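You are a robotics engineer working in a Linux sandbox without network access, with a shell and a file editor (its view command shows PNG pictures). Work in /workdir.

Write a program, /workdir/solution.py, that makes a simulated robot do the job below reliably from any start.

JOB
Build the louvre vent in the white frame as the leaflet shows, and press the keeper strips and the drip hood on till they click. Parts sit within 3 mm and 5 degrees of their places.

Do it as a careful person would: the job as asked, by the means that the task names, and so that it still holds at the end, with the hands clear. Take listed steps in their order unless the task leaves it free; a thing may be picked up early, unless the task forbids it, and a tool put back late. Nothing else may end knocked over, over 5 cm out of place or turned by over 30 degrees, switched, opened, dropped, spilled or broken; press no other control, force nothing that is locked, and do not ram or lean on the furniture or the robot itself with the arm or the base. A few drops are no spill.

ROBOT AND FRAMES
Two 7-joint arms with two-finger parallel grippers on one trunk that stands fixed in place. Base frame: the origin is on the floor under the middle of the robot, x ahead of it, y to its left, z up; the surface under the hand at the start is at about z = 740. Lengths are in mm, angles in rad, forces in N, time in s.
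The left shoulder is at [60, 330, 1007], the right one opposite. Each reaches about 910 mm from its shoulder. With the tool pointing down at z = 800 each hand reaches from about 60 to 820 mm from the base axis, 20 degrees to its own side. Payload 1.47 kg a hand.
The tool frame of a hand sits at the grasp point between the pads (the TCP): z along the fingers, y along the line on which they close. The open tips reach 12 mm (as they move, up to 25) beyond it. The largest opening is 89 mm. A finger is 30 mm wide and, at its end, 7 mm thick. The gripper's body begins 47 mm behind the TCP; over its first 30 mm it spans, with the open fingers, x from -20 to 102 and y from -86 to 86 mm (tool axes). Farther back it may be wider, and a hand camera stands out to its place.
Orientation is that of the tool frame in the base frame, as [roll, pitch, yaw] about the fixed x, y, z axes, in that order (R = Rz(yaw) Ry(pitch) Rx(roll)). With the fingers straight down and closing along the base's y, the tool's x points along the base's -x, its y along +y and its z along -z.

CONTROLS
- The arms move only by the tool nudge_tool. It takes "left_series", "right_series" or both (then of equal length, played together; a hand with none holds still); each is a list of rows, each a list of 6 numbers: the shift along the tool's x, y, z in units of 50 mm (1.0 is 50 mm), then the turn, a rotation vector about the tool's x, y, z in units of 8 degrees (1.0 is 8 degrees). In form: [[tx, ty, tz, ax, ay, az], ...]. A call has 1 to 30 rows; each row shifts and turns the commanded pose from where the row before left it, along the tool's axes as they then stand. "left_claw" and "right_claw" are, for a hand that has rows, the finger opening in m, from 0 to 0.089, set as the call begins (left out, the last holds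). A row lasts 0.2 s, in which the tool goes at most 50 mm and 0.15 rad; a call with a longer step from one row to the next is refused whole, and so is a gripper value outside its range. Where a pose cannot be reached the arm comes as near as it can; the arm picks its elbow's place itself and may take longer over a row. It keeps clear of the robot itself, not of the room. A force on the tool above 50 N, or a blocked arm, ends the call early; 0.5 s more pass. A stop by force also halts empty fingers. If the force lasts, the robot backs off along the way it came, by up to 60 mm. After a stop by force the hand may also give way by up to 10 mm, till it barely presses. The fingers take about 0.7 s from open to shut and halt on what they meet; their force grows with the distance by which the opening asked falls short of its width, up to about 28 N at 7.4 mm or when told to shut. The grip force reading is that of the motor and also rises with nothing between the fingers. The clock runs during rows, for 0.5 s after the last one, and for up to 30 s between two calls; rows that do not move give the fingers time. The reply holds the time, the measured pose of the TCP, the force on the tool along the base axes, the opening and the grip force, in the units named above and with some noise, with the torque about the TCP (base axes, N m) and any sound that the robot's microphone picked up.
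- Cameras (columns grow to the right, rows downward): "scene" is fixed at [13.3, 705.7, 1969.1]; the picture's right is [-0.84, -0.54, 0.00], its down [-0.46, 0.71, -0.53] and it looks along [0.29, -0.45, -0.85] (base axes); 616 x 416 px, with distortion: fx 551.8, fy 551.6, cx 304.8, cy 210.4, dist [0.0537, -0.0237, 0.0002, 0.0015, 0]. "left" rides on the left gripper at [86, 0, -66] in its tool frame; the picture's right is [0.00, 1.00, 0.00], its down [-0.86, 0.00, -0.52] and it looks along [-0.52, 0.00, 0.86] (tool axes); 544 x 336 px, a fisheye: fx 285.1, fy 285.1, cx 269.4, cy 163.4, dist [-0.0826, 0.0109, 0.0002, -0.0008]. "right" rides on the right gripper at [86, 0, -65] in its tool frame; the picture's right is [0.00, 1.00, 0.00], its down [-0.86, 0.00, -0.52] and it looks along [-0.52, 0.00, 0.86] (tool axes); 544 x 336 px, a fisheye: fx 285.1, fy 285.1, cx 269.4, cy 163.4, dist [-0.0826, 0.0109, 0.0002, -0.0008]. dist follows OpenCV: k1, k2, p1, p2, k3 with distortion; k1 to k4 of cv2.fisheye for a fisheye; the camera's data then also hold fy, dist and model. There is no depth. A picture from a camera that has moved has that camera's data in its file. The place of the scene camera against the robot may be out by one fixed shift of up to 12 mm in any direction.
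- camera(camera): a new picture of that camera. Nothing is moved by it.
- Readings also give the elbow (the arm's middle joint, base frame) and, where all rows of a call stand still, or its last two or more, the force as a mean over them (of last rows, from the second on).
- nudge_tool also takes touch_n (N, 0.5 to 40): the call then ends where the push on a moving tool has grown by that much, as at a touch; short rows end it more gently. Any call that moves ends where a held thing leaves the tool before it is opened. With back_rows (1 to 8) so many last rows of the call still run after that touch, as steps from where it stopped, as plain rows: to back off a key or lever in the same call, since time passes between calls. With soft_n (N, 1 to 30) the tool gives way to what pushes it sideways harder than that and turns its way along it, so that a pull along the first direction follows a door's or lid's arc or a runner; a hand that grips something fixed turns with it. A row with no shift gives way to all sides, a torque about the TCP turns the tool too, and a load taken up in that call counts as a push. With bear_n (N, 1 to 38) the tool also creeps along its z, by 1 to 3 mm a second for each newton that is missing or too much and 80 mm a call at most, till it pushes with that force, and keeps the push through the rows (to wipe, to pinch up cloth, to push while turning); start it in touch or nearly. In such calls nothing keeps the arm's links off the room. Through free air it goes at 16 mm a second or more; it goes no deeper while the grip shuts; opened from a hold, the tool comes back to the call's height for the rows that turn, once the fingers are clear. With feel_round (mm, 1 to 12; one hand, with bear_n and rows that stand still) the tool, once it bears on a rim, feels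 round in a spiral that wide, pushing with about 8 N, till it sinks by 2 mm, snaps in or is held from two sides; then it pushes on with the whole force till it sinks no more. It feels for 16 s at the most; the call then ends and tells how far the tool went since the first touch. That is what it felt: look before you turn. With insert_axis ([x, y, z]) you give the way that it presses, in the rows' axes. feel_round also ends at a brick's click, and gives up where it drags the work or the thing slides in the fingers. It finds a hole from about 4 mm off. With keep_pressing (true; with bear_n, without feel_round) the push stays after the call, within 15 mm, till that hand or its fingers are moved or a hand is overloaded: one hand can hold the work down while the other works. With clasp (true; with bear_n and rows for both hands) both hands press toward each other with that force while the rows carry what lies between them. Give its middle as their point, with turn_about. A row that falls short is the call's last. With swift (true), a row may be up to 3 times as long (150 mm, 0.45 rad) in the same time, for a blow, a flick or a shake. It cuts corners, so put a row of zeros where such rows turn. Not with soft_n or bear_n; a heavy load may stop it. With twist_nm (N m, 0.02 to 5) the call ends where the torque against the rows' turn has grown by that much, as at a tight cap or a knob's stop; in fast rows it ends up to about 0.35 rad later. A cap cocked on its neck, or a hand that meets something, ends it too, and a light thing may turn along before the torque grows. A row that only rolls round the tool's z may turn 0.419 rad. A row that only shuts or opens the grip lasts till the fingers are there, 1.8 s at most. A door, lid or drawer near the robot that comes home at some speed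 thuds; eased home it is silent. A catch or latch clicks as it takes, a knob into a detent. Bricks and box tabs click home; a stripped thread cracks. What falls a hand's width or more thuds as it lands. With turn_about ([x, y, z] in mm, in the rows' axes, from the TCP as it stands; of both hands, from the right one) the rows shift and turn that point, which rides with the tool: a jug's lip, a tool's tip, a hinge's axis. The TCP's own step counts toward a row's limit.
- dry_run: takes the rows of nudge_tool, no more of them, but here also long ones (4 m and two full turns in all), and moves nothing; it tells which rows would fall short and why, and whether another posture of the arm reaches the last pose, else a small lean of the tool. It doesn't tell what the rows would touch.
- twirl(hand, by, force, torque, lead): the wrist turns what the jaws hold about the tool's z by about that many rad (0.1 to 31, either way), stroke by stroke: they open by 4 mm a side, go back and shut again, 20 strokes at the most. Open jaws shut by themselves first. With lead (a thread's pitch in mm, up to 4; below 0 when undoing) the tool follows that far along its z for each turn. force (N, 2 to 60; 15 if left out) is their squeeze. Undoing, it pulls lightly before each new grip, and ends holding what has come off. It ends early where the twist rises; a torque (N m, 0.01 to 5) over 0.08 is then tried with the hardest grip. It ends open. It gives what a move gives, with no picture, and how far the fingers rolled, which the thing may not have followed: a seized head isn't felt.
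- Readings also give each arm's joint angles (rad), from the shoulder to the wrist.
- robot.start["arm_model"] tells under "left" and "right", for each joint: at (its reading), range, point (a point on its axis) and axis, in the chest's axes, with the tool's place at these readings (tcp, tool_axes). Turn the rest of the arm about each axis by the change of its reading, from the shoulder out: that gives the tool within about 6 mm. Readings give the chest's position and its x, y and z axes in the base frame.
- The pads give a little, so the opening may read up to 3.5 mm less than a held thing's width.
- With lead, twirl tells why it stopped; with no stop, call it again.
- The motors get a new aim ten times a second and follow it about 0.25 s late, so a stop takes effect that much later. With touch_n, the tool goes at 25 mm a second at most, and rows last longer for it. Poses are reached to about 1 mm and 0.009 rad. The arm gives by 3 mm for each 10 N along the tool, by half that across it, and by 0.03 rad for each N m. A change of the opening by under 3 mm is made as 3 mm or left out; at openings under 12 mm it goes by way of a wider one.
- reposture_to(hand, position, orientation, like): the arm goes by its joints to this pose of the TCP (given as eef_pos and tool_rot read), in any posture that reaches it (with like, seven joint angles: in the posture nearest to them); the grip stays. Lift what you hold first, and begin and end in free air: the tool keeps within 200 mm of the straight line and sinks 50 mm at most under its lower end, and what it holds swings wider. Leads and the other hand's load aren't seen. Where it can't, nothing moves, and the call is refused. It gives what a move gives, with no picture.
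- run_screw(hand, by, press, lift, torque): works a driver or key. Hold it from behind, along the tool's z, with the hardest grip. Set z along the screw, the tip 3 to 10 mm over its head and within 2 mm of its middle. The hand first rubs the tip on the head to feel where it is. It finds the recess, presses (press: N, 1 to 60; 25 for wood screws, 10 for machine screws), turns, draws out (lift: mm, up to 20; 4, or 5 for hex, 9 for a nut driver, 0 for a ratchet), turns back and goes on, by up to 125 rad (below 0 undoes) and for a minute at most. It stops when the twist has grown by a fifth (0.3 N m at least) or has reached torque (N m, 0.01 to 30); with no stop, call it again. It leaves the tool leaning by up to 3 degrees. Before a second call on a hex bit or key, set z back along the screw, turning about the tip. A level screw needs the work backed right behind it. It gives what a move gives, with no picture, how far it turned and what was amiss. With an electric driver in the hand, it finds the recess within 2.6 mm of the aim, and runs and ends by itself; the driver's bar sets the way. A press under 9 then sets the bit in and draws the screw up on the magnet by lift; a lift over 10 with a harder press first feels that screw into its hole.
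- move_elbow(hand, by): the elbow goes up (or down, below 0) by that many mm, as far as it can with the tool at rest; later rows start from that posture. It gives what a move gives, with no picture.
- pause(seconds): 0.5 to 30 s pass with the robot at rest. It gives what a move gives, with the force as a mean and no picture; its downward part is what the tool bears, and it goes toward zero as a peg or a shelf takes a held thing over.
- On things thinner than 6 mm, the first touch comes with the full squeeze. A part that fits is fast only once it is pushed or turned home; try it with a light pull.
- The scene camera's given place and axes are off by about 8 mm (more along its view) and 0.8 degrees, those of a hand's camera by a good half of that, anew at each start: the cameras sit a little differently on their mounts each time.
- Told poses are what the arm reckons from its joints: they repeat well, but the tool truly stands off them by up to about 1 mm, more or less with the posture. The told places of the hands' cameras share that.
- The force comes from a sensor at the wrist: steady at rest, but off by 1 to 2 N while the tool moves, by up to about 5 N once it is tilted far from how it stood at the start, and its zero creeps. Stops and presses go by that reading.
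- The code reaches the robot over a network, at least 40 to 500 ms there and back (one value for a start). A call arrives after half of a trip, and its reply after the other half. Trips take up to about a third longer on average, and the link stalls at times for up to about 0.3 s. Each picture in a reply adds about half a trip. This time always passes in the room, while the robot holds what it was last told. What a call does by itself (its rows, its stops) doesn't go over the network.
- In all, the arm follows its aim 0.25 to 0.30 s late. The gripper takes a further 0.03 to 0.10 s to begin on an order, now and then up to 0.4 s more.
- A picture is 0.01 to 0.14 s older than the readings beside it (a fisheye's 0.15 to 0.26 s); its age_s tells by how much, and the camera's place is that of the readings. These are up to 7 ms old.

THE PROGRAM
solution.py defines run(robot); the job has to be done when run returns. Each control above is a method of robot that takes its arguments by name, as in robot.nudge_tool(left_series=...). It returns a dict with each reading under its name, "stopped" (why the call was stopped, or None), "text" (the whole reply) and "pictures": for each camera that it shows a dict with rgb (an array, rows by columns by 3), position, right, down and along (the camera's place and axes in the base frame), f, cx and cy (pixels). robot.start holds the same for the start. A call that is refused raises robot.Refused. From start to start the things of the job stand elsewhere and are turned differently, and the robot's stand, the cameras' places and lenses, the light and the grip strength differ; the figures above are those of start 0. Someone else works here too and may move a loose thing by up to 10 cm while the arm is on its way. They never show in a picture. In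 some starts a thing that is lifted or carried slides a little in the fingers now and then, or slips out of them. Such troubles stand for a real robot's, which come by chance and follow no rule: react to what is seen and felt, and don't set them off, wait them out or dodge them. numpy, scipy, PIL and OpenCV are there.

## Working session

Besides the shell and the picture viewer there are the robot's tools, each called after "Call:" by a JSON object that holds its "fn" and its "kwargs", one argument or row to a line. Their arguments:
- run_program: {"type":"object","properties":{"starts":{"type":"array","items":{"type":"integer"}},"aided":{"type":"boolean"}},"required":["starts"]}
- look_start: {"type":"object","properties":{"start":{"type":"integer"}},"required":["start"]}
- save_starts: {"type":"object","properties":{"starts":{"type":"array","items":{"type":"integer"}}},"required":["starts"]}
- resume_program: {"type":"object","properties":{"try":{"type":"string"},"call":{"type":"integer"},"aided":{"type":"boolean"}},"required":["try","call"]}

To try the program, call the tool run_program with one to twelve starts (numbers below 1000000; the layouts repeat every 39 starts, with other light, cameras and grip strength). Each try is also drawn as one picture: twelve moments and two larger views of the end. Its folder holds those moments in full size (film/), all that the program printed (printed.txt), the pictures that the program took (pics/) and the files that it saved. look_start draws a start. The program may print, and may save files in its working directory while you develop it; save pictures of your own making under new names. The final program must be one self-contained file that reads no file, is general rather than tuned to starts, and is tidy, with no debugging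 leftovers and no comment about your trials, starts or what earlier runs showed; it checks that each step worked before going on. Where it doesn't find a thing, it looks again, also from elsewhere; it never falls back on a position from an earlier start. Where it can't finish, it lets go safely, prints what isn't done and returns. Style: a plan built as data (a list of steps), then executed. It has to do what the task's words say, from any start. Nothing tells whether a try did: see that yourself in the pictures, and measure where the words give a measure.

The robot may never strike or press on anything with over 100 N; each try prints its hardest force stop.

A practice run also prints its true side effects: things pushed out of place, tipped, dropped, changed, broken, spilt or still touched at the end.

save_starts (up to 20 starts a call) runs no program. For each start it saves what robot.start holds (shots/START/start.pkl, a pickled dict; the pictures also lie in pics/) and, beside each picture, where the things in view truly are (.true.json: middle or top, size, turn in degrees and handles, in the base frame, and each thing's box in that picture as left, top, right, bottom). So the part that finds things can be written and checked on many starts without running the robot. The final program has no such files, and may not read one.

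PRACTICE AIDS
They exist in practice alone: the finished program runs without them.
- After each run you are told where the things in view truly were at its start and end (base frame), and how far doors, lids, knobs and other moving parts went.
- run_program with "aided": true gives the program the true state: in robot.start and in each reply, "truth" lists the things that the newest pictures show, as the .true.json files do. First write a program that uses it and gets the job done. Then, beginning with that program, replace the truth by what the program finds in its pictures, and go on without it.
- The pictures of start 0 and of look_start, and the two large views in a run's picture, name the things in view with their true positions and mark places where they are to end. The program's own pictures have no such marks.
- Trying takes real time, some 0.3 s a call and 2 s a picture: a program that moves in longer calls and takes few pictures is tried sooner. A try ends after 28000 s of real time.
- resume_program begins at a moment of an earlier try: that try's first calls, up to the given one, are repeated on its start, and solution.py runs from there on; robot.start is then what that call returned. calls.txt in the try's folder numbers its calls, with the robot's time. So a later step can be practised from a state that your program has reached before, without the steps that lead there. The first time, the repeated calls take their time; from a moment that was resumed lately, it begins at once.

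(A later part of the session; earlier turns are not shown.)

Call:
{"fn": "run_program", "kwargs": {
  "starts": [80,110,43,77,57,39,42,48,49,50,52,53]
}}

```text
start 80: the program ran to its end; ended at 701 s after 390 calls; force stops 0; side effects: none; picture: runs/042_start80/film.png
truly, at the start (base frame, mm): insect screen middle [458.0, -440.0, 748.0], turned -162.0 degrees; black slat comb middle [481.0, -226.0, 767.0], turned -90.0 degrees; black slat comb middle [360.0, -28.0, 763.0], turned -2.0 degrees; louvre slat middle [381.0, 205.0, 764.0], turned -90.0 degrees; louvre slat middle [411.0, 205.0, 764.0], turned -90.0 degrees; louvre slat middle [441.0, 205.0, 764.0], turned -90.0 degrees; louvre slat middle [471.0, 205.0, 764.0], turned -90.0 degrees; louvre slat middle [501.0, 205.0, 764.0], turned -90.0 degrees; louvre slat middle [531.0, 205.0, 764.0], turned -90.0 degrees; louvre slat middle [561.0, 205.0, 764.0], turned -90.0 degrees; white keeper strip middle [601.0, 220.0, 746.0], turned -2.0 degrees; white keeper strip middle [666.0, 262.0, 746.0], turned -10.0 degrees; drip hood middle [747.0, -404.0, 747.0], turned -26.0 degrees; label middle [529.0, 465.0, 815.0], turned -90.0 degrees; label feeder middle [567.0, 465.0, 777.0], turned -90.0 degrees
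truly, at the end (base frame, mm): insect screen middle [517.0, -64.0, 761.0], turned 90.0 degrees; black slat comb middle [517.0, -154.0, 776.0], turned -90.0 degrees; black slat comb middle [517.0, 23.0, 776.0], turned -90.0 degrees; louvre slat middle [493.0, -66.0, 779.0], turned -90.0 degrees; louvre slat middle [601.0, -66.0, 779.0], turned 90.0 degrees; louvre slat middle [574.0, -66.0, 779.0], turned -90.0 degrees; louvre slat middle [547.0, -65.0, 779.0], turned -90.0 degrees; louvre slat middle [520.0, -65.0, 779.0], turned 90.0 degrees; louvre slat middle [466.0, -66.0, 779.0], turned 90.0 degrees; louvre slat middle [561.0, 205.0, 764.0], turned -90.0 degrees; white keeper strip middle [601.0, 220.0, 746.0], turned -2.0 degrees; white keeper strip middle [666.0, 262.0, 746.0], turned -10.0 degrees; drip hood middle [747.0, -404.0, 747.0], turned -26.0 degrees; label middle [529.0, 465.0, 815.0], turned -90.0 degrees; mailer right front ear middle [386.0, 670.0, 741.0], turned to -0.0 degrees (shut 90.0, open 0.0); mailer right inner wall middle [471.0, 597.0, 741.0], turned to 0.0 degrees (shut 90.0, open 0.0)
truly, parts that move: mailer right front ear turns from 90 (shut) to 0 (open) degrees: -0 at the start, -0 to -0 on the way, -0 at the end; mailer right inner wall turns from 90 (shut) to 0 (open) degrees: 0 at the start, 0 to 0 on the way, 0 at the end
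Stopped: the slat cannot be reached. Not done: start the last slat in its slots by the near wall and let it slide home; press a keeper strip onto the left comb; press a keeper strip onto the right comb; press the drip hood onto the far wall

start 110: the program crashed; ended at 836 s after 504 calls; force stops 0; side effects: none; picture: runs/042_start110/film.png
truly, at the start (base frame, mm): insect screen middle [593.0, -279.0, 748.0], turned 147.0 degrees; black slat comb middle [631.0, -26.0, 767.0], turned -90.0 degrees; black slat comb middle [631.0, -78.0, 767.0], turned -90.0 degrees; louvre slat middle [531.0, 405.0, 764.0], turned -90.0 degrees; louvre slat middle [561.0, 405.0, 764.0], turned -90.0 degrees; louvre slat middle [591.0, 405.0, 764.0], turned -90.0 degrees; louvre slat middle [621.0, 405.0, 764.0], turned -90.0 degrees; louvre slat middle [651.0, 405.0, 764.0], turned -90.0 degrees; louvre slat middle [681.0, 405.0, 764.0], turned -90.0 degrees; louvre slat middle [711.0, 405.0, 764.0], turned -90.0 degrees; white keeper strip middle [766.0, 430.0, 746.0], turned -4.0 degrees; white keeper strip middle [917.0, 471.0, 746.0], turned -84.0 degrees; drip hood middle [818.0, -29.0, 747.0], turned 75.0 degrees
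truly, at the end (base frame, mm): insect screen middle [666.0, 135.0, 761.0], turned 90.0 degrees; black slat comb middle [666.0, 46.0, 776.0], turned -90.0 degrees; black slat comb middle [666.0, 223.0, 776.0], turned -90.0 degrees; louvre slat middle [642.0, 134.0, 779.0], turned 90.0 degrees; louvre slat middle [723.0, 134.0, 779.0], turned 90.0 degrees; louvre slat middle [669.0, 134.0, 779.0], turned 90.0 degrees; louvre slat middle [615.0, 134.0, 779.0], turned -90.0 degrees; louvre slat middle [696.0, 134.0, 779.0], turned 90.0 degrees; louvre slat middle [750.0, 135.0, 779.0], turned -90.0 degrees; louvre slat middle [588.0, 134.0, 779.0], turned -90.0 degrees; white keeper strip middle [666.0, 223.0, 803.0], turned -90.0 degrees; white keeper strip middle [666.0, 46.0, 803.0], turned -90.0 degrees; drip hood middle [818.0, -27.0, 747.0], turned 56.0 degrees; leaflet middle [983.0, 129.0, 873.0], turned -89.0 degrees
truly, parts that move: mailer right inner wall turns from 90 (shut) to 0 (open) degrees: 0 at the start, 0 to 0 on the way, 0 at the end
Traceback (most recent call last):
  File "solution.py", line 1546, in run
    try: _run(robot)
         ~~~~^^^^^^^
  File "solution.py", line 1450, in run
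    builder.carry_out(steps[0])
    ~~~~~~~~~~~~~~~~~^^^^^^^^^^
  File "solution.py", line 1438, in carry_out
    return self.attempt(step)
           ~~~~~~~~~~~~^^^^^^
  File "solution.py", line 1471, in g
    try: r = f(*a, **k)
             ~^^^^^^^^^
  File "solution.py", line 1405, in attempt
    part, carry = self.approach(step)
                  ~~~~~~~~~~~~~^^^^^^
  File "solution.py", line 1471, in g
    try: r = f(*a, **k)
             ~^^^^^^^^^
  File "solution.py", line 1236, in approach
    for part in self.candidates(step.kind):
                ~~~~~~~~~~~~~~~^^^^^^^^^^^
  File "solution.py", line 1230, in candidates
    for part in self.find_again(kind, self.last_seen):
                ~~~~~~~~~~~~~~~^^^^^^^^^^^^^^^^^^^^^^
  File "solution.py", line 1076, in find_again
    yield from search(kind, 1, self.look(last_seen, 3), (x - 230, x + 230, y - 230, y + 230),
               ~~~~~~^^^^^^^^^^^^^^^^^^^^^^^^^^^^^^^^^^^^^^^^^^^^^^^^^^^^^^^^^^^^^^^^^^^^^^^^
  File "solution.py", line 1471, in g
    try: r = f(*a, **k)
             ~^^^^^^^^^
  File "solution.py", line 567, in search
    for score, seed in itertools.islice(likely_poses(kind, shots, area, table, others), 2 * count + 3):
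                       ~~~~~~~~~~~~~~~~^^^^^^^^^^^^^^^^^^^^^^^^^^^^^^^^^^^^^^^^^^^^^^^^^^^^^^^^^^^^^^^
  File "solution.py", line 516, in likely_poses
    colours, edges = overhead_view(shots, grid + [0, 0, kind.level + np.mean(kind.feet)], table)
                     ~~~~~~~~~~~~~^^^^^^^^^^^^^^^^^^^^^^^^^^^^^^^^^^^^^^^^^^^^^^^^^^^^^^^^^^^^^^
  File "solution.py", line 509, in overhead_view
    return colours / weights[..., None], edges / weights
                     ~~~~~~~^^^^^^^^^^^
TypeError: 'float' object is not subscriptable

start 43: the program ran to its end; ended at 1080 s after 513 calls; force stops 1, the hardest at 50 N; side effects: none; picture: runs/042_start43/film.png
truly, at the start (base frame, mm): insect screen middle [453.0, -289.0, 748.0], turned -91.0 degrees; black slat comb middle [481.0, -126.0, 767.0], turned -90.0 degrees; black slat comb middle [344.0, 114.0, 763.0], turned -179.0 degrees; louvre slat middle [381.0, 305.0, 764.0], turned -90.0 degrees; louvre slat middle [411.0, 305.0, 764.0], turned -90.0 degrees; louvre slat middle [441.0, 305.0, 764.0], turned -90.0 degrees; louvre slat middle [471.0, 305.0, 764.0], turned -90.0 degrees; louvre slat middle [501.0, 305.0, 764.0], turned -90.0 degrees; louvre slat middle [531.0, 305.0, 764.0], turned -90.0 degrees; louvre slat middle [561.0, 305.0, 764.0], turned -90.0 degrees; white keeper strip middle [615.0, 315.0, 746.0], turned 4.0 degrees; white keeper strip middle [821.0, 305.0, 746.0], turned -144.0 degrees; drip hood middle [645.0, -194.0, 747.0], turned -91.0 degrees
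truly, at the end (base frame, mm): insect screen middle [517.0, 35.0, 761.0], turned 90.0 degrees; black slat comb middle [516.0, 124.0, 776.0], turned -90.0 degrees; black slat comb middle [517.0, -54.0, 776.0], turned -90.0 degrees; louvre slat middle [547.0, 35.0, 779.0], turned 90.0 degrees; louvre slat middle [600.0, 35.0, 779.0], turned 90.0 degrees; louvre slat middle [574.0, 35.0, 779.0], turned 90.0 degrees; louvre slat middle [466.0, 35.0, 779.0], turned -90.0 degrees; louvre slat middle [520.0, 36.0, 779.0], turned -90.0 degrees; louvre slat middle [493.0, 35.0, 779.0], turned -90.0 degrees; louvre slat middle [439.0, 35.0, 779.0], turned -90.0 degrees; white keeper strip middle [517.0, -54.0, 803.0], turned 90.0 degrees; white keeper strip middle [516.0, 124.0, 803.0], turned 90.0 degrees; drip hood middle [632.0, 35.0, 796.0], turned -90.0 degrees; label middle [529.0, 565.0, 815.0], turned -90.0 degrees; mailer right inner wall middle [471.0, 697.0, 741.0], turned to 0.0 degrees (shut 90.0, open 0.0); label feeder middle [567.0, 565.0, 777.0], turned -90.0 degrees
truly, parts that move: mailer right inner wall turns from 90 (shut) to 0 (open) degrees: 0 at the start, 0 to 0 on the way, 0 at the end; mailer right front ear turns from 90 (shut) to 0 (open) degrees: -0 at the start, -0 to -0 on the way, -0 at the end
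The louvre vent is built.

start 77: the program ran to its end; ended at 1464 s after 751 calls; force stops 0; side effects: none; picture: runs/042_start77/film.png
truly, at the start (base frame, mm): insect screen middle [590.0, -326.0, 748.0], turned -175.0 degrees; black slat comb middle [631.0, -126.0, 767.0], turned -90.0 degrees; black slat comb middle [631.0, -178.0, 767.0], turned -90.0 degrees; louvre slat middle [531.0, 305.0, 764.0], turned -90.0 degrees; louvre slat middle [561.0, 305.0, 764.0], turned -90.0 degrees; louvre slat middle [591.0, 305.0, 764.0], turned -90.0 degrees; louvre slat middle [621.0, 305.0, 764.0], turned -90.0 degrees; louvre slat middle [651.0, 305.0, 764.0], turned -90.0 degrees; louvre slat middle [681.0, 305.0, 764.0], turned -90.0 degrees; louvre slat middle [711.0, 305.0, 764.0], turned -90.0 degrees; white keeper strip middle [766.0, 370.0, 746.0], turned -171.0 degrees; white keeper strip middle [891.0, 238.0, 746.0], turned 17.0 degrees; drip hood middle [738.0, -293.0, 747.0], turned 92.0 degrees
truly, at the end (base frame, mm): insect screen middle [667.0, 36.0, 761.0], turned 90.0 degrees; black slat comb middle [666.0, 123.0, 776.0], turned -90.0 degrees; black slat comb middle [666.0, -54.0, 776.0], turned -90.0 degrees; louvre slat middle [588.0, 34.0, 779.0], turned 90.0 degrees; louvre slat middle [750.0, 34.0, 779.0], turned 90.0 degrees; louvre slat middle [723.0, 35.0, 779.0], turned 90.0 degrees; louvre slat middle [642.0, 35.0, 779.0], turned 90.0 degrees; louvre slat middle [669.0, 35.0, 779.0], turned 90.0 degrees; louvre slat middle [696.0, 35.0, 779.0], turned 90.0 degrees; louvre slat middle [615.0, 35.0, 779.0], turned -90.0 degrees; white keeper strip middle [666.0, -54.0, 803.0], turned -90.0 degrees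; white keeper strip middle [666.0, 123.0, 803.0], turned 90.0 degrees; drip hood middle [782.0, 32.0, 795.0], turned -90.0 degrees
truly, parts that move: mailer right inner wall turns from 90 (shut) to 0 (open) degrees: 0 at the start, 0 to 0 on the way, 0 at the end; mailer right lid wing turns from 90 (shut) to 0 (open) degrees: 0 at the start, 0 to 0 on the way, 0 at the end; mailer right back ear turns from 90 (shut) to 0 (open) degrees: 0 at the start, 0 to 0 on the way, 0 at the end
Stopped: no drip hood is to be found. Not done: press the drip hood onto the far wall

start 57: the program ran to its end; ended at 1332 s after 612 calls; force stops 1, the hardest at 50 N; side effects: none; picture: runs/042_start57/film.png
truly, at the start (base frame, mm): insect screen middle [480.0, -329.0, 748.0], turned -179.0 degrees; black slat comb middle [639.0, -242.0, 763.0], turned 172.0 degrees; black slat comb middle [760.0, -132.0, 763.0], turned 6.0 degrees; louvre slat middle [431.0, 305.0, 764.0], turned -90.0 degrees; louvre slat middle [461.0, 305.0, 764.0], turned -90.0 degrees; louvre slat middle [491.0, 305.0, 764.0], turned -90.0 degrees; louvre slat middle [521.0, 305.0, 764.0], turned -90.0 degrees; louvre slat middle [551.0, 305.0, 764.0], turned -90.0 degrees; louvre slat middle [581.0, 305.0, 764.0], turned -90.0 degrees; louvre slat middle [611.0, 305.0, 764.0], turned -90.0 degrees; white keeper strip middle [802.0, 321.0, 746.0], turned -102.0 degrees; white keeper strip middle [753.0, 145.0, 746.0], turned -12.0 degrees; drip hood middle [706.0, -262.0, 747.0], turned -86.0 degrees
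truly, at the end (base frame, mm): insect screen middle [567.0, 35.0, 761.0], turned -90.0 degrees; black slat comb middle [567.0, 123.0, 776.0], turned -90.0 degrees; black slat comb middle [565.0, -54.0, 776.0], turned -90.0 degrees; louvre slat middle [515.0, 34.0, 779.0], turned 90.0 degrees; louvre slat middle [596.0, 35.0, 779.0], turned -90.0 degrees; louvre slat middle [650.0, 35.0, 779.0], turned -90.0 degrees; louvre slat middle [623.0, 36.0, 779.0], turned 90.0 degrees; louvre slat middle [569.0, 35.0, 779.0], turned -90.0 degrees; louvre slat middle [542.0, 35.0, 779.0], turned 90.0 degrees; louvre slat middle [488.0, 35.0, 779.0], turned 90.0 degrees; white keeper strip middle [565.0, -54.0, 803.0], turned -90.0 degrees; white keeper strip middle [567.0, 123.0, 803.0], turned -90.0 degrees; drip hood middle [682.0, 35.0, 796.0], turned -90.0 degrees; label middle [579.0, 565.0, 815.0], turned -90.0 degrees; mailer right front ear middle [436.0, 770.0, 741.0], turned to -0.0 degrees (shut 90.0, open 0.0); mailer right inner wall middle [521.0, 697.0, 741.0], turned to 0.0 degrees (shut 90.0, open 0.0)
truly, parts that move: mailer right front ear turns from 90 (shut) to 0 (open) degrees: -0 at the start, -0 to -0 on the way, -0 at the end; mailer right inner wall turns from 90 (shut) to 0 (open) degrees: 0 at the start, 0 to 0 on the way, 0 at the end
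The louvre vent is built.

start 39: the program ran to its end; ended at 914 s after 532 calls; force stops 0; side effects: none; picture: runs/042_start39/film.png
truly, at the start (base frame, mm): insect screen middle [409.0, -259.0, 748.0], turned 4.0 degrees; black slat comb middle [431.0, -26.0, 767.0], turned -90.0 degrees; black slat comb middle [431.0, -78.0, 767.0], turned -90.0 degrees; louvre slat middle [331.0, 405.0, 764.0], turned -90.0 degrees; louvre slat middle [361.0, 405.0, 764.0], turned -90.0 degrees; louvre slat middle [391.0, 405.0, 764.0], turned -90.0 degrees; louvre slat middle [421.0, 405.0, 764.0], turned -90.0 degrees; louvre slat middle [451.0, 405.0, 764.0], turned -90.0 degrees; louvre slat middle [481.0, 405.0, 764.0], turned -90.0 degrees; louvre slat middle [511.0, 405.0, 764.0], turned -90.0 degrees; white keeper strip middle [583.0, 412.0, 746.0], turned 2.0 degrees; white keeper strip middle [633.0, 219.0, 746.0], turned 0.0 degrees; drip hood middle [711.0, -124.0, 747.0], turned -152.0 degrees; label middle [479.0, 665.0, 815.0], turned -90.0 degrees; label feeder middle [517.0, 665.0, 777.0], turned -90.0 degrees; leaflet middle [782.0, 250.0, 873.0], turned -83.0 degrees
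truly, at the end (base frame, mm): insect screen middle [467.0, 135.0, 761.0], turned -90.0 degrees; black slat comb middle [467.0, 223.0, 776.0], turned -90.0 degrees; black slat comb middle [465.0, 47.0, 776.0], turned -90.0 degrees; louvre slat middle [523.0, 136.0, 779.0], turned -90.0 degrees; louvre slat middle [550.0, 135.0, 779.0], turned 90.0 degrees; louvre slat middle [496.0, 134.0, 779.0], turned 90.0 degrees; louvre slat middle [415.0, 134.0, 779.0], turned 90.0 degrees; louvre slat middle [469.0, 135.0, 779.0], turned -90.0 degrees; louvre slat middle [442.0, 135.0, 779.0], turned -90.0 degrees; louvre slat middle [388.0, 134.0, 779.0], turned -90.0 degrees; white keeper strip middle [465.0, 47.0, 803.0], turned -90.0 degrees; white keeper strip middle [467.0, 223.0, 803.0], turned 90.0 degrees; drip hood middle [582.0, 135.0, 796.0], turned -90.0 degrees; label middle [479.0, 665.0, 815.0], turned -90.0 degrees; label feeder middle [517.0, 665.0, 777.0], turned -90.0 degrees; mailer right inner wall middle [421.0, 797.0, 741.0], turned to 0.0 degrees (shut 90.0, open 0.0)
truly, parts that move: mailer right inner wall turns from 90 (shut) to 0 (open) degrees: 0 at the start, 0 to 0 on the way, 0 at the end
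The louvre vent is built.

start 42: the program ran to its end; ended at 1085 s after 575 calls; force stops 0; side effects: none; picture: runs/042_start42/film.png
truly, at the start (base frame, mm): insect screen middle [468.0, -432.0, 748.0], turned -169.0 degrees; black slat comb middle [481.0, -176.0, 767.0], turned -90.0 degrees; black slat comb middle [689.0, -276.0, 763.0], turned -100.0 degrees; louvre slat middle [381.0, 255.0, 764.0], turned -90.0 degrees; louvre slat middle [411.0, 255.0, 764.0], turned -90.0 degrees; louvre slat middle [441.0, 255.0, 764.0], turned -90.0 degrees; louvre slat middle [471.0, 255.0, 764.0], turned -90.0 degrees; louvre slat middle [501.0, 255.0, 764.0], turned -90.0 degrees; louvre slat middle [531.0, 255.0, 764.0], turned -90.0 degrees; louvre slat middle [561.0, 255.0, 764.0], turned -90.0 degrees; white keeper strip middle [634.0, 250.0, 746.0], turned 3.0 degrees; white keeper strip middle [768.0, 356.0, 746.0], turned 155.0 degrees; drip hood middle [801.0, -333.0, 747.0], turned 2.0 degrees; label middle [529.0, 515.0, 815.0], turned -90.0 degrees
truly, at the end (base frame, mm): insect screen middle [517.0, -14.0, 761.0], turned 90.0 degrees; black slat comb middle [517.0, -104.0, 776.0], turned -90.0 degrees; black slat comb middle [517.0, 73.0, 776.0], turned -90.0 degrees; louvre slat middle [466.0, -15.0, 779.0], turned 90.0 degrees; louvre slat middle [574.0, -15.0, 779.0], turned -90.0 degrees; louvre slat middle [547.0, -16.0, 779.0], turned 90.0 degrees; louvre slat middle [601.0, -15.0, 779.0], turned 90.0 degrees; louvre slat middle [439.0, -15.0, 779.0], turned -90.0 degrees; louvre slat middle [520.0, -15.0, 779.0], turned -90.0 degrees; louvre slat middle [493.0, -16.0, 779.0], turned 90.0 degrees; white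 keeper strip middle [517.0, -104.0, 803.0], turned 90.0 degrees; white keeper strip middle [517.0, 73.0, 803.0], turned -90.0 degrees; drip hood middle [632.0, -15.0, 796.0], turned -90.0 degrees; label middle [529.0, 515.0, 815.0], turned -90.0 degrees; mailer right front ear middle [387.0, 720.0, 741.0], turned to -0.0 degrees (shut 90.0, open 0.0); mailer right inner wall middle [471.0, 647.0, 741.0], turned to 0.0 degrees (shut 90.0, open 0.0)
truly, parts that move: mailer right front ear turns from 90 (shut) to 0 (open) degrees: -0 at the start, -0 to -0 on the way, -0 at the end; mailer right inner wall turns from 90 (shut) to 0 (open) degrees: 0 at the start, 0 to 0 on the way, 0 at the end
The louvre vent is built.

start 48: the program ran to its end; ended at 1060 s after 582 calls; force stops 0; side effects: none; picture: runs/042_start48/film.png
truly, at the start (base frame, mm): insect screen middle [487.0, -405.0, 748.0], turned -148.0 degrees; black slat comb middle [706.0, 92.0, 763.0], turned -177.0 degrees; black slat comb middle [481.0, -228.0, 767.0], turned -90.0 degrees; louvre slat middle [381.0, 255.0, 764.0], turned -90.0 degrees; louvre slat middle [411.0, 255.0, 764.0], turned -90.0 degrees; louvre slat middle [441.0, 255.0, 764.0], turned -90.0 degrees; louvre slat middle [471.0, 255.0, 764.0], turned -90.0 degrees; louvre slat middle [501.0, 255.0, 764.0], turned -90.0 degrees; louvre slat middle [531.0, 255.0, 764.0], turned -90.0 degrees; louvre slat middle [561.0, 255.0, 764.0], turned -90.0 degrees; white keeper strip middle [610.0, 272.0, 746.0], turned -6.0 degrees; white keeper strip middle [666.0, 329.0, 746.0], turned -179.0 degrees; drip hood middle [804.0, -321.0, 747.0], turned -141.0 degrees
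truly, at the end (base frame, mm): insect screen middle [517.0, -15.0, 761.0], turned 90.0 degrees; black slat comb middle [517.0, -104.0, 776.0], turned -90.0 degrees; black slat comb middle [517.0, 73.0, 776.0], turned -90.0 degrees; louvre slat middle [466.0, -16.0, 779.0], turned 90.0 degrees; louvre slat middle [574.0, -15.0, 779.0], turned -90.0 degrees; louvre slat middle [601.0, -16.0, 779.0], turned 90.0 degrees; louvre slat middle [547.0, -16.0, 779.0], turned -90.0 degrees; louvre slat middle [520.0, -16.0, 779.0], turned 90.0 degrees; louvre slat middle [493.0, -16.0, 779.0], turned -90.0 degrees; louvre slat middle [439.0, -15.0, 779.0], turned -90.0 degrees; white keeper strip middle [517.0, -104.0, 803.0], turned -90.0 degrees; white keeper strip middle [517.0, 73.0, 803.0], turned 90.0 degrees; drip hood middle [632.0, -15.0, 796.0], turned -90.0 degrees; label middle [529.0, 515.0, 815.0], turned -90.0 degrees; mailer right front ear middle [387.0, 720.0, 741.0], turned to -0.0 degrees (shut 90.0, open 0.0); mailer right inner wall middle [471.0, 647.0, 741.0], turned to 0.0 degrees (shut 90.0, open 0.0)
truly, parts that move: mailer right front ear turns from 90 (shut) to 0 (open) degrees: -0 at the start, -0 to -0 on the way, -0 at the end; mailer right inner wall turns from 90 (shut) to 0 (open) degrees: 0 at the start, 0 to 0 on the way, 0 at the end; mailer right wall top turns from 90 (shut) to 0 (open) degrees: 0 at the start, 0 to 0 on the way, 0 at the end
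The louvre vent is built.

start 49: the program ran to its end; ended at 632 s after 336 calls; force stops 0; side effects: none; picture: runs/042_start49/film.png
truly, at the start (base frame, mm): insect screen middle [485.0, -401.0, 748.0], turned 115.0 degrees; black slat comb middle [481.0, -176.0, 767.0], turned -90.0 degrees; black slat comb middle [481.0, -228.0, 767.0], turned -90.0 degrees; louvre slat middle [381.0, 255.0, 764.0], turned -90.0 degrees; louvre slat middle [411.0, 255.0, 764.0], turned -90.0 degrees; louvre slat middle [441.0, 255.0, 764.0], turned -90.0 degrees; louvre slat middle [471.0, 255.0, 764.0], turned -90.0 degrees; louvre slat middle [501.0, 255.0, 764.0], turned -90.0 degrees; louvre slat middle [531.0, 255.0, 764.0], turned -90.0 degrees; louvre slat middle [561.0, 255.0, 764.0], turned -90.0 degrees; white keeper strip middle [612.0, 237.0, 746.0], turned -9.0 degrees; white keeper strip middle [678.0, 258.0, 746.0], turned -4.0 degrees; drip hood middle [669.0, -281.0, 747.0], turned -74.0 degrees; label middle [529.0, 515.0, 815.0], turned -90.0 degrees; label feeder middle [567.0, 515.0, 777.0], turned -90.0 degrees
truly, at the end (base frame, mm): insect screen middle [517.0, -14.0, 761.0], turned -90.0 degrees; black slat comb middle [517.0, 73.0, 776.0], turned -90.0 degrees; black slat comb middle [517.0, -103.0, 776.0], turned -90.0 degrees; louvre slat middle [547.0, -16.0, 779.0], turned 90.0 degrees; louvre slat middle [574.0, -15.0, 779.0], turned -90.0 degrees; louvre slat middle [601.0, -15.0, 779.0], turned 90.0 degrees; louvre slat middle [520.0, -15.0, 779.0], turned 90.0 degrees; louvre slat middle [466.0, -14.0, 779.0], turned 90.0 degrees; louvre slat middle [493.0, -16.0, 779.0], turned -90.0 degrees;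 louvre slat middle [561.0, 255.0, 764.0], turned -90.0 degrees; white keeper strip middle [612.0, 237.0, 746.0], turned -9.0 degrees; white keeper strip middle [678.0, 258.0, 746.0], turned -4.0 degrees; drip hood middle [669.0, -281.0, 747.0], turned -74.0 degrees; label middle [529.0, 515.0, 815.0], turned -90.0 degrees; mailer right front ear middle [386.0, 720.0, 741.0], turned to -0.0 degrees (shut 90.0, open 0.0); mailer right inner wall middle [471.0, 647.0, 741.0], turned to 0.0 degrees (shut 90.0, open 0.0)
truly, parts that move: mailer right front ear turns from 90 (shut) to 0 (open) degrees: -0 at the start, -0 to -0 on the way, -0 at the end; mailer right inner wall turns from 90 (shut) to 0 (open) degrees: 0 at the start, 0 to 0 on the way, 0 at the end
Stopped: the slat cannot be reached. Not done: start the last slat in its slots by the near wall and let it slide home; press a keeper strip onto the left comb; press a keeper strip onto the right comb; press the drip hood onto the far wall

start 50: the program ran to its end; ended at 993 s after 479 calls; force stops 0; side effects: none; picture: runs/042_start50/film.png
truly, at the start (base frame, mm): insect screen middle [381.0, -296.0, 748.0], turned -10.0 degrees; black slat comb middle [636.0, -21.0, 763.0], turned -172.0 degrees; black slat comb middle [431.0, -128.0, 767.0], turned -90.0 degrees; louvre slat middle [331.0, 355.0, 764.0], turned -90.0 degrees; louvre slat middle [361.0, 355.0, 764.0], turned -90.0 degrees; louvre slat middle [391.0, 355.0, 764.0], turned -90.0 degrees; louvre slat middle [421.0, 355.0, 764.0], turned -90.0 degrees; louvre slat middle [451.0, 355.0, 764.0], turned -90.0 degrees; louvre slat middle [481.0, 355.0, 764.0], turned -90.0 degrees; louvre slat middle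 [511.0, 355.0, 764.0], turned -90.0 degrees; white keeper strip middle [634.0, 455.0, 746.0], turned -104.0 degrees; white keeper strip middle [648.0, 234.0, 746.0], turned 2.0 degrees; drip hood middle [677.0, -277.0, 747.0], turned -152.0 degrees; label middle [479.0, 615.0, 815.0], turned -90.0 degrees; label feeder middle [517.0, 615.0, 777.0], turned -90.0 degrees; leaflet middle [803.0, 106.0, 873.0], turned -86.0 degrees
truly, at the end (base frame, mm): insect screen middle [467.0, 85.0, 761.0], turned -90.0 degrees; black slat comb middle [465.0, 173.0, 776.0], turned -90.0 degrees; black slat comb middle [466.0, -4.0, 776.0], turned -90.0 degrees; louvre slat middle [388.0, 85.0, 779.0], turned 90.0 degrees; louvre slat middle [550.0, 86.0, 779.0], turned 90.0 degrees; louvre slat middle [469.0, 84.0, 779.0], turned 90.0 degrees; louvre slat middle [442.0, 85.0, 779.0], turned 90.0 degrees; louvre slat middle [496.0, 85.0, 779.0], turned -90.0 degrees; louvre slat middle [523.0, 85.0, 779.0], turned 90.0 degrees; louvre slat middle [415.0, 85.0, 779.0], turned 90.0 degrees; white keeper strip middle [466.0, -4.0, 803.0], turned 90.0 degrees; white keeper strip middle [465.0, 173.0, 803.0], turned -90.0 degrees; drip hood middle [582.0, 85.0, 796.0], turned -90.0 degrees; label middle [479.0, 615.0, 815.0], turned -90.0 degrees; label feeder middle [517.0, 615.0, 777.0], turned -90.0 degrees; mailer right inner wall middle [421.0, 747.0, 741.0], turned to 0.0 degrees (shut 90.0, open 0.0)
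truly, parts that move: mailer right inner wall turns from 90 (shut) to 0 (open) degrees: 0 at the start, 0 to 0 on the way, 0 at the end
The louvre vent is built.

start 52: the program ran to its end; ended at 998 s after 480 calls; force stops 0; side effects: none; picture: runs/042_start52/film.png
truly, at the start (base frame, mm): insect screen middle [484.0, -484.0, 748.0], turned -32.0 degrees; black slat comb middle [481.0, -226.0, 767.0], turned -90.0 degrees; black slat comb middle [481.0, -278.0, 767.0], turned -90.0 degrees; louvre slat middle [381.0, 205.0, 764.0], turned -90.0 degrees; louvre slat middle [411.0, 205.0, 764.0], turned -90.0 degrees; louvre slat middle [441.0, 205.0, 764.0], turned -90.0 degrees; louvre slat middle [471.0, 205.0, 764.0], turned -90.0 degrees; louvre slat middle [501.0, 205.0, 764.0], turned -90.0 degrees; louvre slat middle [531.0, 205.0, 764.0], turned -90.0 degrees; louvre slat middle [561.0, 205.0, 764.0], turned -90.0 degrees; white keeper strip middle [611.0, 207.0, 746.0], turned 9.0 degrees; white keeper strip middle [682.0, 141.0, 746.0], turned 10.0 degrees; drip hood middle [757.0, -356.0, 747.0], turned 115.0 degrees
truly, at the end (base frame, mm): insect screen middle [517.0, -65.0, 761.0], turned 90.0 degrees; black slat comb middle [517.0, 24.0, 776.0], turned -90.0 degrees; black slat comb middle [517.0, -154.0, 776.0], turned -90.0 degrees; louvre slat middle [466.0, -65.0, 779.0], turned -90.0 degrees; louvre slat middle [574.0, -64.0, 779.0], turned 90.0 degrees; louvre slat middle [601.0, -65.0, 779.0], turned -90.0 degrees; louvre slat middle [547.0, -64.0, 779.0], turned -90.0 degrees; louvre slat middle [493.0, -64.0, 779.0], turned -90.0 degrees; louvre slat middle [520.0, -65.0, 779.0], turned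 90.0 degrees; louvre slat middle [439.0, -65.0, 779.0], turned -90.0 degrees; white keeper strip middle [517.0, 24.0, 803.0], turned 90.0 degrees; white keeper strip middle [517.0, -154.0, 803.0], turned 90.0 degrees; drip hood middle [632.0, -65.0, 796.0], turned -90.0 degrees; label middle [529.0, 465.0, 815.0], turned -90.0 degrees; mailer right front ear middle [387.0, 670.0, 741.0], turned to -0.0 degrees (shut 90.0, open 0.0); mailer right inner wall middle [471.0, 597.0, 741.0], turned to 0.0 degrees (shut 90.0, open 0.0)
truly, parts that move: mailer right front ear turns from 90 (shut) to 0 (open) degrees: -0 at the start, -0 to -0 on the way, -0 at the end; mailer right inner wall turns from 90 (shut) to 0 (open) degrees: 0 at the start, 0 to 0 on the way, 0 at the end; mailer right wall top turns from 90 (shut) to 0 (open) degrees: 0 at the start, 0 to 0 on the way, 0 at the end; mailer front wall turns from 90 (shut) to 0 (open) degrees: 0 at the start, 0 to 0 on the way, 0 at the end
The louvre vent is built.

start 53: the program ran to its end; ended at 1027 s after 507 calls; force stops 0; side effects: none; picture: runs/042_start53/film.png
truly, at the start (base frame, mm): insect screen middle [618.0, -253.0, 748.0], turned 98.0 degrees; black slat comb middle [431.0, -26.0, 767.0], turned -90.0 degrees; black slat comb middle [431.0, -78.0, 767.0], turned -90.0 degrees; louvre slat middle [331.0, 405.0, 764.0], turned -90.0 degrees; louvre slat middle [361.0, 405.0, 764.0], turned -90.0 degrees; louvre slat middle [391.0, 405.0, 764.0], turned -90.0 degrees; louvre slat middle [421.0, 405.0, 764.0], turned -90.0 degrees; louvre slat middle [451.0, 405.0, 764.0], turned -90.0 degrees; louvre slat middle [481.0, 405.0, 764.0], turned -90.0 degrees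; louvre slat middle [511.0, 405.0, 764.0], turned -90.0 degrees; white keeper strip middle [565.0, 411.0, 746.0], turned 0.0 degrees; white keeper strip middle [635.0, 439.0, 746.0], turned -5.0 degrees; drip hood middle [632.0, -27.0, 747.0], turned -114.0 degrees; label middle [479.0, 665.0, 815.0], turned -90.0 degrees; label feeder middle [517.0, 665.0, 777.0], turned -90.0 degrees
truly, at the end (base frame, mm): insect screen middle [467.0, 135.0, 761.0], turned 90.0 degrees; black slat comb middle [466.0, 223.0, 776.0], turned -90.0 degrees; black slat comb middle [466.0, 46.0, 776.0], turned -90.0 degrees; louvre slat middle [415.0, 134.0, 779.0], turned -90.0 degrees; louvre slat middle [550.0, 135.0, 779.0], turned 90.0 degrees; louvre slat middle [523.0, 134.0, 779.0], turned -90.0 degrees; louvre slat middle [496.0, 135.0, 779.0], turned -90.0 degrees; louvre slat middle [442.0, 134.0, 779.0], turned 90.0 degrees; louvre slat middle [469.0, 136.0, 779.0], turned 90.0 degrees; louvre slat middle [388.0, 135.0, 779.0], turned 90.0 degrees; white keeper strip middle [466.0, 223.0, 803.0], turned -90.0 degrees; white keeper strip middle [466.0, 46.0, 803.0], turned 90.0 degrees; drip hood middle [582.0, 135.0, 796.0], turned -90.0 degrees; label middle [479.0, 665.0, 815.0], turned -90.0 degrees; label feeder middle [517.0, 665.0, 777.0], turned -90.0 degrees; mailer right inner wall middle [421.0, 797.0, 741.0], turned to 0.0 degrees (shut 90.0, open 0.0)
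truly, parts that move: mailer right inner wall turns from 90 (shut) to 0 (open) degrees: 0 at the start, 0 to 0 on the way, 0 at the end
The louvre vent is built.
```

```bash
cd /workdir && grep -h "calibrate" runs/042*/log.txt | cut -c1-75; for s in 80 49; do echo "--$s"; grep "search \(slat\|keeper\)" runs/042_start$s/log.txt | cut -c1-260; sed -n '/start the last slat/,$p' runs/042_start$s/log.txt | cut -c1-190 | head -8; done; echo --110;  sed -n '/drip hood onto/,$p' runs/042_start110/log.txt | cut -c1-190 | head -8; echo --77; sed -n '/drip hood onto/,$p' runs/042_start77/log.txt | cut -c1-190 | head -70
```

```text
 64 calibrate (665.8 135.1 739.9|0.0) sup [0.78 0.83 0.89 0.89 0.89 0.89 0.
 70 calibrate (465.7 135.4 739.7|0.1) sup [0.86 0.86 0.86 0.86 0.86 0.86 0.
 64 calibrate (516.1 -15.0 739.8|-0.0) sup [0.89 0.89 0.89 0.89 0.89 0.89 0
 64 calibrate (516.3 34.9 739.9|-0.0) sup [0.86 0.86 0.86 0.86 0.86 0.86 0.
 64 calibrate (516.0 -15.3 740.1|0.0) sup [0.45 0.65 0.88 0.88 0.88 0.88 0.
 64 calibrate (515.9 -14.7 739.7|-0.0) sup [0.9 0.9 0.9 0.9 0.9 0.9 0.9] [ 
 64 calibrate (465.8 84.7 739.7|-0.0) sup [0.75 0.91 0.91 0.91 0.91 0.91 0.
 64 calibrate (515.9 -65.2 739.9|-0.1) sup [0.73 0.9  0.9  0.9  0.9  0.9  0
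 70 calibrate (465.8 135.2 739.8|0.0) sup [0.91 0.91 0.91 0.91 0.91 0.91 0.
 64 calibrate (566.0 35.1 739.9|0.0) sup [0.9 0.9 0.9 0.9 0.9 0.9 0.9] [ 0.
 64 calibrate (665.9 34.8 739.8|-0.0) sup [0.87 0.87 0.87 0.87 0.87 0.87 0.
 64 calibrate (515.7 -65.4 739.8|-0.1) sup [0.82 0.83 0.92 0.92 0.92 0.92 0
--80
 85 search keeper strip 26 2.9s 0.91(665.5 261.5 739.8|80.0) 0.80(601.3 219.8 739.8|88.2) 0.19(897.2 652.4 739.8|30.6)
 85 search slat 26 6.3s 0.88(410.8 205.0 744.8|89.9) 0.86(440.5 204.9 744.8|90.0) 0.84(470.8 204.9 744.8|89.8) 0.80(500.8 205.0 744.8|89.8) 0.73(380.5 204.9 744.8|89.9) 0.72(530.6 205.0 744.8|90.0) 0.46(1048.3 427.8 744.8|96.1) 0.44(558.7 205.2 744.8|89.6)
388 == start the last slat in its slots by the near wall and let it slide home t 689.0
388    TROUBLE in plan_carry the slat cannot be reached
388 == start the last slat in its slots by the near wall and let it slide home t 689.0
388    TROUBLE in plan_carry the slat cannot be reached
388 == start the last slat in its slots by the near wall and let it slide home t 689.0
388    TROUBLE in plan_carry the slat cannot be reached
388 == start the last slat in its slots by the near wall and let it slide home t 689.0
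388    TROUBLE in plan_carry the slat cannot be reached
--49
 85 search keeper strip 26 2.7s 0.90(677.8 258.2 739.7|85.9) 0.83(611.8 237.3 739.7|80.8)
 85 search slat 26 6.9s 0.81(440.6 255.7 744.7|90.0) 0.80(410.6 255.6 744.7|90.0) 0.76(380.5 255.7 744.7|90.0) 0.73(470.7 255.7 744.7|90.0) 0.71(530.9 255.8 744.7|90.1) 0.70(500.8 255.7 744.7|89.9) 0.49(1081.1 505.8 744.7|88.9) 0.48(558.6 255.8 744.7|89.8)
334 == start the last slat in its slots by the near wall and let it slide home t 622.2
334    TROUBLE in plan_carry the slat cannot be reached
334 == start the last slat in its slots by the near wall and let it slide home t 622.2
334    TROUBLE in plan_carry the slat cannot be reached
334 == start the last slat in its slots by the near wall and let it slide home t 622.2
334    TROUBLE in plan_carry the slat cannot be reached
334 == start the last slat in its slots by the near wall and let it slide home t 622.2
334    TROUBLE in plan_carry the slat cannot be reached
--110
484 == press the drip hood onto the far wall t 799.5
484  plan (818.1 -28.5 739.9|75.5) right grasp(-7 0 29|lean -45 0|yaw -0) (818.1 -28.5 739.9|50.5) 2.1s
490  confirm True [ 0.05  0.47  0.   -0.  ] sup [0.97 0.44 0.48 0.55 0.5 ] 0.94 178
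499  slid to (821.0 -29.3 739.9|50.3) gap 22.8
499  plan (821.0 -29.3 739.9|50.3) right grasp(-7 0 29|lean -45 0|yaw -0) (756.1 -184.9 739.9|50.3) > (487.1 -185.1 739.9|-180.0) 2.0s
504  confirm False [0.63 0.25 0.   0.  ] sup [0.45 0.35 0.44 0.42 0.36] 0.40 166
Traceback (most recent call last):
  File "solution.py", line 1546, in run
--77
509 == press the drip hood onto the far wall t 1023.4
509  plan (737.2 -292.9 739.8|91.9) right grasp(0 0 26|lean 0 -0|yaw -0) (486.7 -250.1 739.8|-0.0) 1.7s
514  confirm True [ 0.73 -0.53  0.    0.  ] sup [0.92 0.27 0.36 0.27 0.49] 0.92 166
523  slid to (490.0 -250.1 739.8|-0.1) gap 24.4
523  plan (490.0 -250.1 739.8|-0.1) left grasp(-57 0 17|lean -15 0|yaw -0) lean 12 0.8s
529  confirm True [-1.37  0.26  0.    0.  ] sup [0.93 0.38 0.45 0.47 0.45] 0.93 178
537  picked gap 24.9 grip 27.9
540  measure load [-1.74  1.04 -2.59  3.12  0.78  0.18] sup [0.96 0.96 0.96] gap 24.9
545    at [0.79 0.24 1.07] F [0.4  2.85 1.85] M [ 50. -67. 117.]
545  lead_in -> None [0.79 0.24 1.07] F [ 2.6 -0.2  1.8]
561     STOP stopped in row 2 (left hand): the arm was blocked; the commanded pose is now the measured one
561    TROUBLE in bear the left hand was stopped: stopped in row 2 (left hand): the arm was blocked; the commanded pose is now the measured one
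561 == press the drip hood onto the far wall t 1133.2
569     REFUSED left [1.02 0.64 0.12 1.27 0.09 1.32 1.09] -> [ 0.91  0.5   0.43  1.51 -0.12  1.2  -1.8 ] it found no way there; nothing moved
570     REFUSED left [ 0.98  0.55  0.27  1.25 -0.01  1.42 -0.35] -> [ 0.91  0.5   0.43  1.51 -0.12  1.2  -1.8 ] it found no way there; nothing moved
571     REFUSED left [ 0.9   0.23  0.29  1.7   0.07  1.28 -0.4 ] -> [ 0.91  0.5   0.43  1.51 -0.12  1.2  -1.8 ] it found no way there; nothing moved
572     REFUSED left [ 0.9   0.23  0.3   1.47  0.06  1.51 -0.38] -> [ 0.91  0.5   0.43  1.51 -0.12  1.2  -1.8 ] it found no way there; nothing moved
573     REFUSED left [ 1.   -0.1   0.13  1.85  0.14  1.45 -0.45] -> [ 0.91  0.5   0.43  1.51 -0.12  1.2  -1.8 ] it found no way there; nothing moved
574     REFUSED left [ 0.98 -0.22  0.12  1.75  0.15  1.68 -0.45] -> [ 0.91  0.5   0.43  1.51 -0.12  1.2  -1.8 ] it found no way there; nothing moved
575     REFUSED left [-0.53 -0.5  -0.18  2.18 -0.09  1.46  1.77] -> [ 0.91  0.5   0.43  1.51 -0.12  1.2  -1.8 ] it found no way there; nothing moved
575     REFUSED left [-0.53 -0.5  -0.18  2.18 -0.09  1.46  1.77] -> [ 0.45  0.8   1.17  1.47 -0.66  1.35 -1.49] it found no way there; nothing moved
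576     REFUSED left [ 0.03  0.12  0.44  1.68 -0.35  1.56  0.08] -> [ 0.45  0.8   1.17  1.47 -0.66  1.35 -1.49] it found no way there; nothing moved
577     REFUSED left [ 0.01 -0.17  0.41  2.   -0.24  1.5   0.03] -> [ 0.45  0.8   1.17  1.47 -0.66  1.35 -1.49] it found no way there; nothing moved
578     REFUSED left [ 0.01 -0.15  0.41  1.75 -0.25  1.72 -0.02] -> [ 0.45  0.8   1.17  1.47 -0.66  1.35 -1.49] it found no way there; nothing moved
579     REFUSED left [ 0.04 -0.47  0.35  2.02 -0.17  1.74 -0.09] -> [ 0.45  0.8   1.17  1.47 -0.66  1.35 -1.49] it found no way there; nothing moved
580     REFUSED left [ 0.05 -0.54  0.33  1.83 -0.18  1.98 -0.17] -> [ 0.45  0.8   1.17  1.47 -0.66  1.35 -1.49] it found no way there; nothing moved
581     REFUSED left [-0.54 -0.5  -0.17  2.18 -0.08  1.46  1.77] -> [ 0.45  0.8   1.17  1.47 -0.66  1.35 -1.49] it found no way there; nothing moved
581     REFUSED left [-0.54 -0.5  -0.17  2.18 -0.08  1.46  1.77] -> [ 1.5   0.49 -0.33  1.5   0.25  1.22 -2.03] it found no way there; nothing moved
582     other posture [ 1.75  0.03 -1.54  1.66  0.11  1.51 -0.14] [ 1.46  0.01 -1.24  1.66  0.09  1.51 -0.13]
582     REFUSED left [ 1.46  0.01 -1.24  1.66  0.09  1.51 -0.13] -> [ 1.5   0.49 -0.33  1.5   0.25  1.22 -2.03] it found no way there; nothing moved
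583     REFUSED left [ 0.51 -0.28 -0.24  1.95  0.02  1.49 -0.07] -> [ 1.5   0.49 -0.33  1.5   0.25  1.22 -2.03] it found no way there; nothing moved
584     REFUSED left [ 0.5  -0.21 -0.24  1.65  0.03  1.73 -0.07] -> [ 1.5   0.49 -0.33  1.5   0.25  1.22 -2.03] it found no way there; nothing moved
585     REFUSED left [ 0.43 -0.5  -0.15  1.89  0.01  1.77 -0.04] -> [ 1.5   0.49 -0.33  1.5   0.25  1.22 -2.03] it found no way there; nothing moved
586     REFUSED left [ 0.42 -0.52 -0.13  1.63  0.02  2.04 -0.02] -> [ 1.5   0.49 -0.33  1.5   0.25  1.22 -2.03] it found no way there; nothing moved
587     REFUSED left [-0.53 -0.5  -0.18  2.18 -0.09  1.46  1.77] -> [ 1.5   0.49 -0.33  1.5   0.25  1.22 -2.03] it found no way there; nothing moved
587     REFUSED left [-0.53 -0.5  -0.18  2.18 -0.09  1.46  1.77] -> [ 1.98  0.72 -1.06  1.47  0.71  1.38 -2.28] it found no way there; nothing moved
588     REFUSED left [ 0.64  0.1  -0.54  1.66  0.29  1.58 -0.21] -> [ 1.98  0.72 -1.06  1.47  0.71  1.38 -2.28] it found no way there; nothing moved
589     REFUSED left [ 0.65 -0.21 -0.48  1.97  0.16  1.53 -0.12] -> [ 1.98  0.72 -1.06  1.47  0.71  1.38 -2.28] it found no way there; nothing moved
590     REFUSED left [ 0.65 -0.18 -0.48  1.71  0.18  1.75 -0.09] -> [ 1.98  0.72 -1.06  1.47  0.71  1.38 -2.28] it found no way there; nothing moved
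591     REFUSED left [ 0.6  -0.5  -0.38  1.97  0.09  1.77  0.  ] -> [ 1.98  0.72 -1.06  1.47  0.71  1.38 -2.28] it found no way there; nothing moved
592     REFUSED left [ 0.59 -0.54 -0.34  1.76  0.11  2.03  0.07] -> [ 1.98  0.72 -1.06  1.47  0.71  1.38 -2.28] it found no way there; nothing moved
593     REFUSED left [-0.53 -0.5  -0.18  2.18 -0.09  1.46  1.77] -> [ 1.98  0.72 -1.06  1.47  0.71  1.38 -2.28] it found no way there; nothing moved
593     REFUSED left [-0.53 -0.5  -0.18  2.18 -0.09  1.46  1.77] -> [ 0.43  1.45  1.9   1.41 -1.41  1.88 -1.24] it found no way there; nothing moved
594     REFUSED left [-0.05  0.4   0.88  1.72 -0.7   1.77  0.18] -> [ 0.43  1.45  1.9   1.41 -1.41  1.88 -1.24] it found no way there; nothing moved
595     REFUSED left [-0.12  0.03  0.85  2.06 -0.48  1.6   0.09] -> [ 0.43  1.45  1.9   1.41 -1.41  1.88 -1.24] it found no way there; nothing moved
596     REFUSED left [-0.11 -0.05  0.83  1.89 -0.45  1.77 -0.04] -> [ 0.43  1.45  1.9   1.41 -1.41  1.88 -1.24] it found no way there; nothing moved
597     REFUSED left [ 0.17 -0.38  0.55  2.18 -0.33  1.75 -0.11] -> [ 0.43  1.45  1.9   1.41 -1.41  1.88 -1.24] it found no way there; nothing moved
598     REFUSED left [ 0.2  -0.55  0.5   2.08 -0.32  1.97 -0.25] -> [ 0.43  1.45  1.9   1.41 -1.41  1.88 -1.24] it found no way there; nothing moved
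599     REFUSED left [-0.55 -0.5  -0.16  2.19 -0.08  1.45  1.76] -> [ 0.43  1.45  1.9   1.41 -1.41  1.88 -1.24] it found no way there; nothing moved
599    TROUBLE in swing_to the left hand finds no free way
599 search drip hood 2 1.3s 0.22(238.6 -293.1 739.8|-89.9) 0.17(63.5 -382.2 739.8|33.8)
599  plan (238.6 -293.1 739.8|-89.9) left grasp(-48 0 13|lean -15 0|yaw -0) lean 12 1.0s
602  confirm False [-13.32 -15.6    0.    -0.09] sup [0.14 0.15 0.21 0.14 0.4 ] 0.11 123
623 search drip hood 6 1.6s 0.27(780.6 647.6 739.8|89.7) 0.26(790.0 650.6 739.8|89.2) 0.22(721.0 648.6 739.8|90.9)
623  plan (780.6 647.6 739.8|89.7) left grasp(-7 0 29|lean -45 0|yaw -0) (780.6 647.6 739.8|64.7) 1.9s
626  confirm False [-60.05  12.97   0.     0.22] sup [0.26 0.26 0.17 0.28 0.17] 0.14 178
626  plan (790.0 650.6 739.8|89.2) left grasp(-7 0 29|lean -45 0|yaw -0) (790.0 650.6 739.8|64.2) 1.9s
630  confirm False [16.06 11.96  0.    0.32] sup [0.16 0.17 0.15 0.19 0.15] 0.18 178
630    TROUBLE in approach no drip hood is to be found
630 == press the drip hood onto the far wall t 1287.3
641 search drip hood 3 0.8s 0.21(666.1 549.8 739.8|91.7) 0.20(763.3 547.7 739.8|90.0)
641  plan (666.1 549.8 739.8|91.7) left grasp(-7 0 29|lean -45 0|yaw -0) (666.1 549.8 739.8|66.7) 2.0s
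645  confirm False [56.98  4.18  0.   -1.85] sup [0.31 0.41 0.38 0.38 0.34] 0.18 178
658     other posture [-0.26  0.04  0.18  2.13  0.12  0.83  2.46] [-0.12  0.04  0.04  2.13  0.13  0.83  2.46]
666 search drip hood 6 1.6s 0.27(780.6 649.2 739.8|90.0) 0.26(789.4 651.5 739.8|88.8) 0.19(881.5 625.6 739.8|-90.2)
666  plan (780.6 649.2 739.8|90.0) left grasp(-7 0 29|lean -45 0|yaw -0) (780.6 649.2 739.8|65.0) 1.9s
669  confirm False [-59.05   3.26   0.     0.  ] sup [0.16 0.27 0.17 0.14 0.17] 0.13 178
669  plan (789.4 651.5 739.8|88.8) left grasp(-7 0 29|lean -45 0|yaw -0) (789.4 651.5 739.8|63.8) 1.9s
673  confirm False [-55.4   10.33   0.     1.22] sup [0.19 0.18 0.14 0.27 0.13] 0.17 178
673    TROUBLE in approach no drip hood is to be found
```

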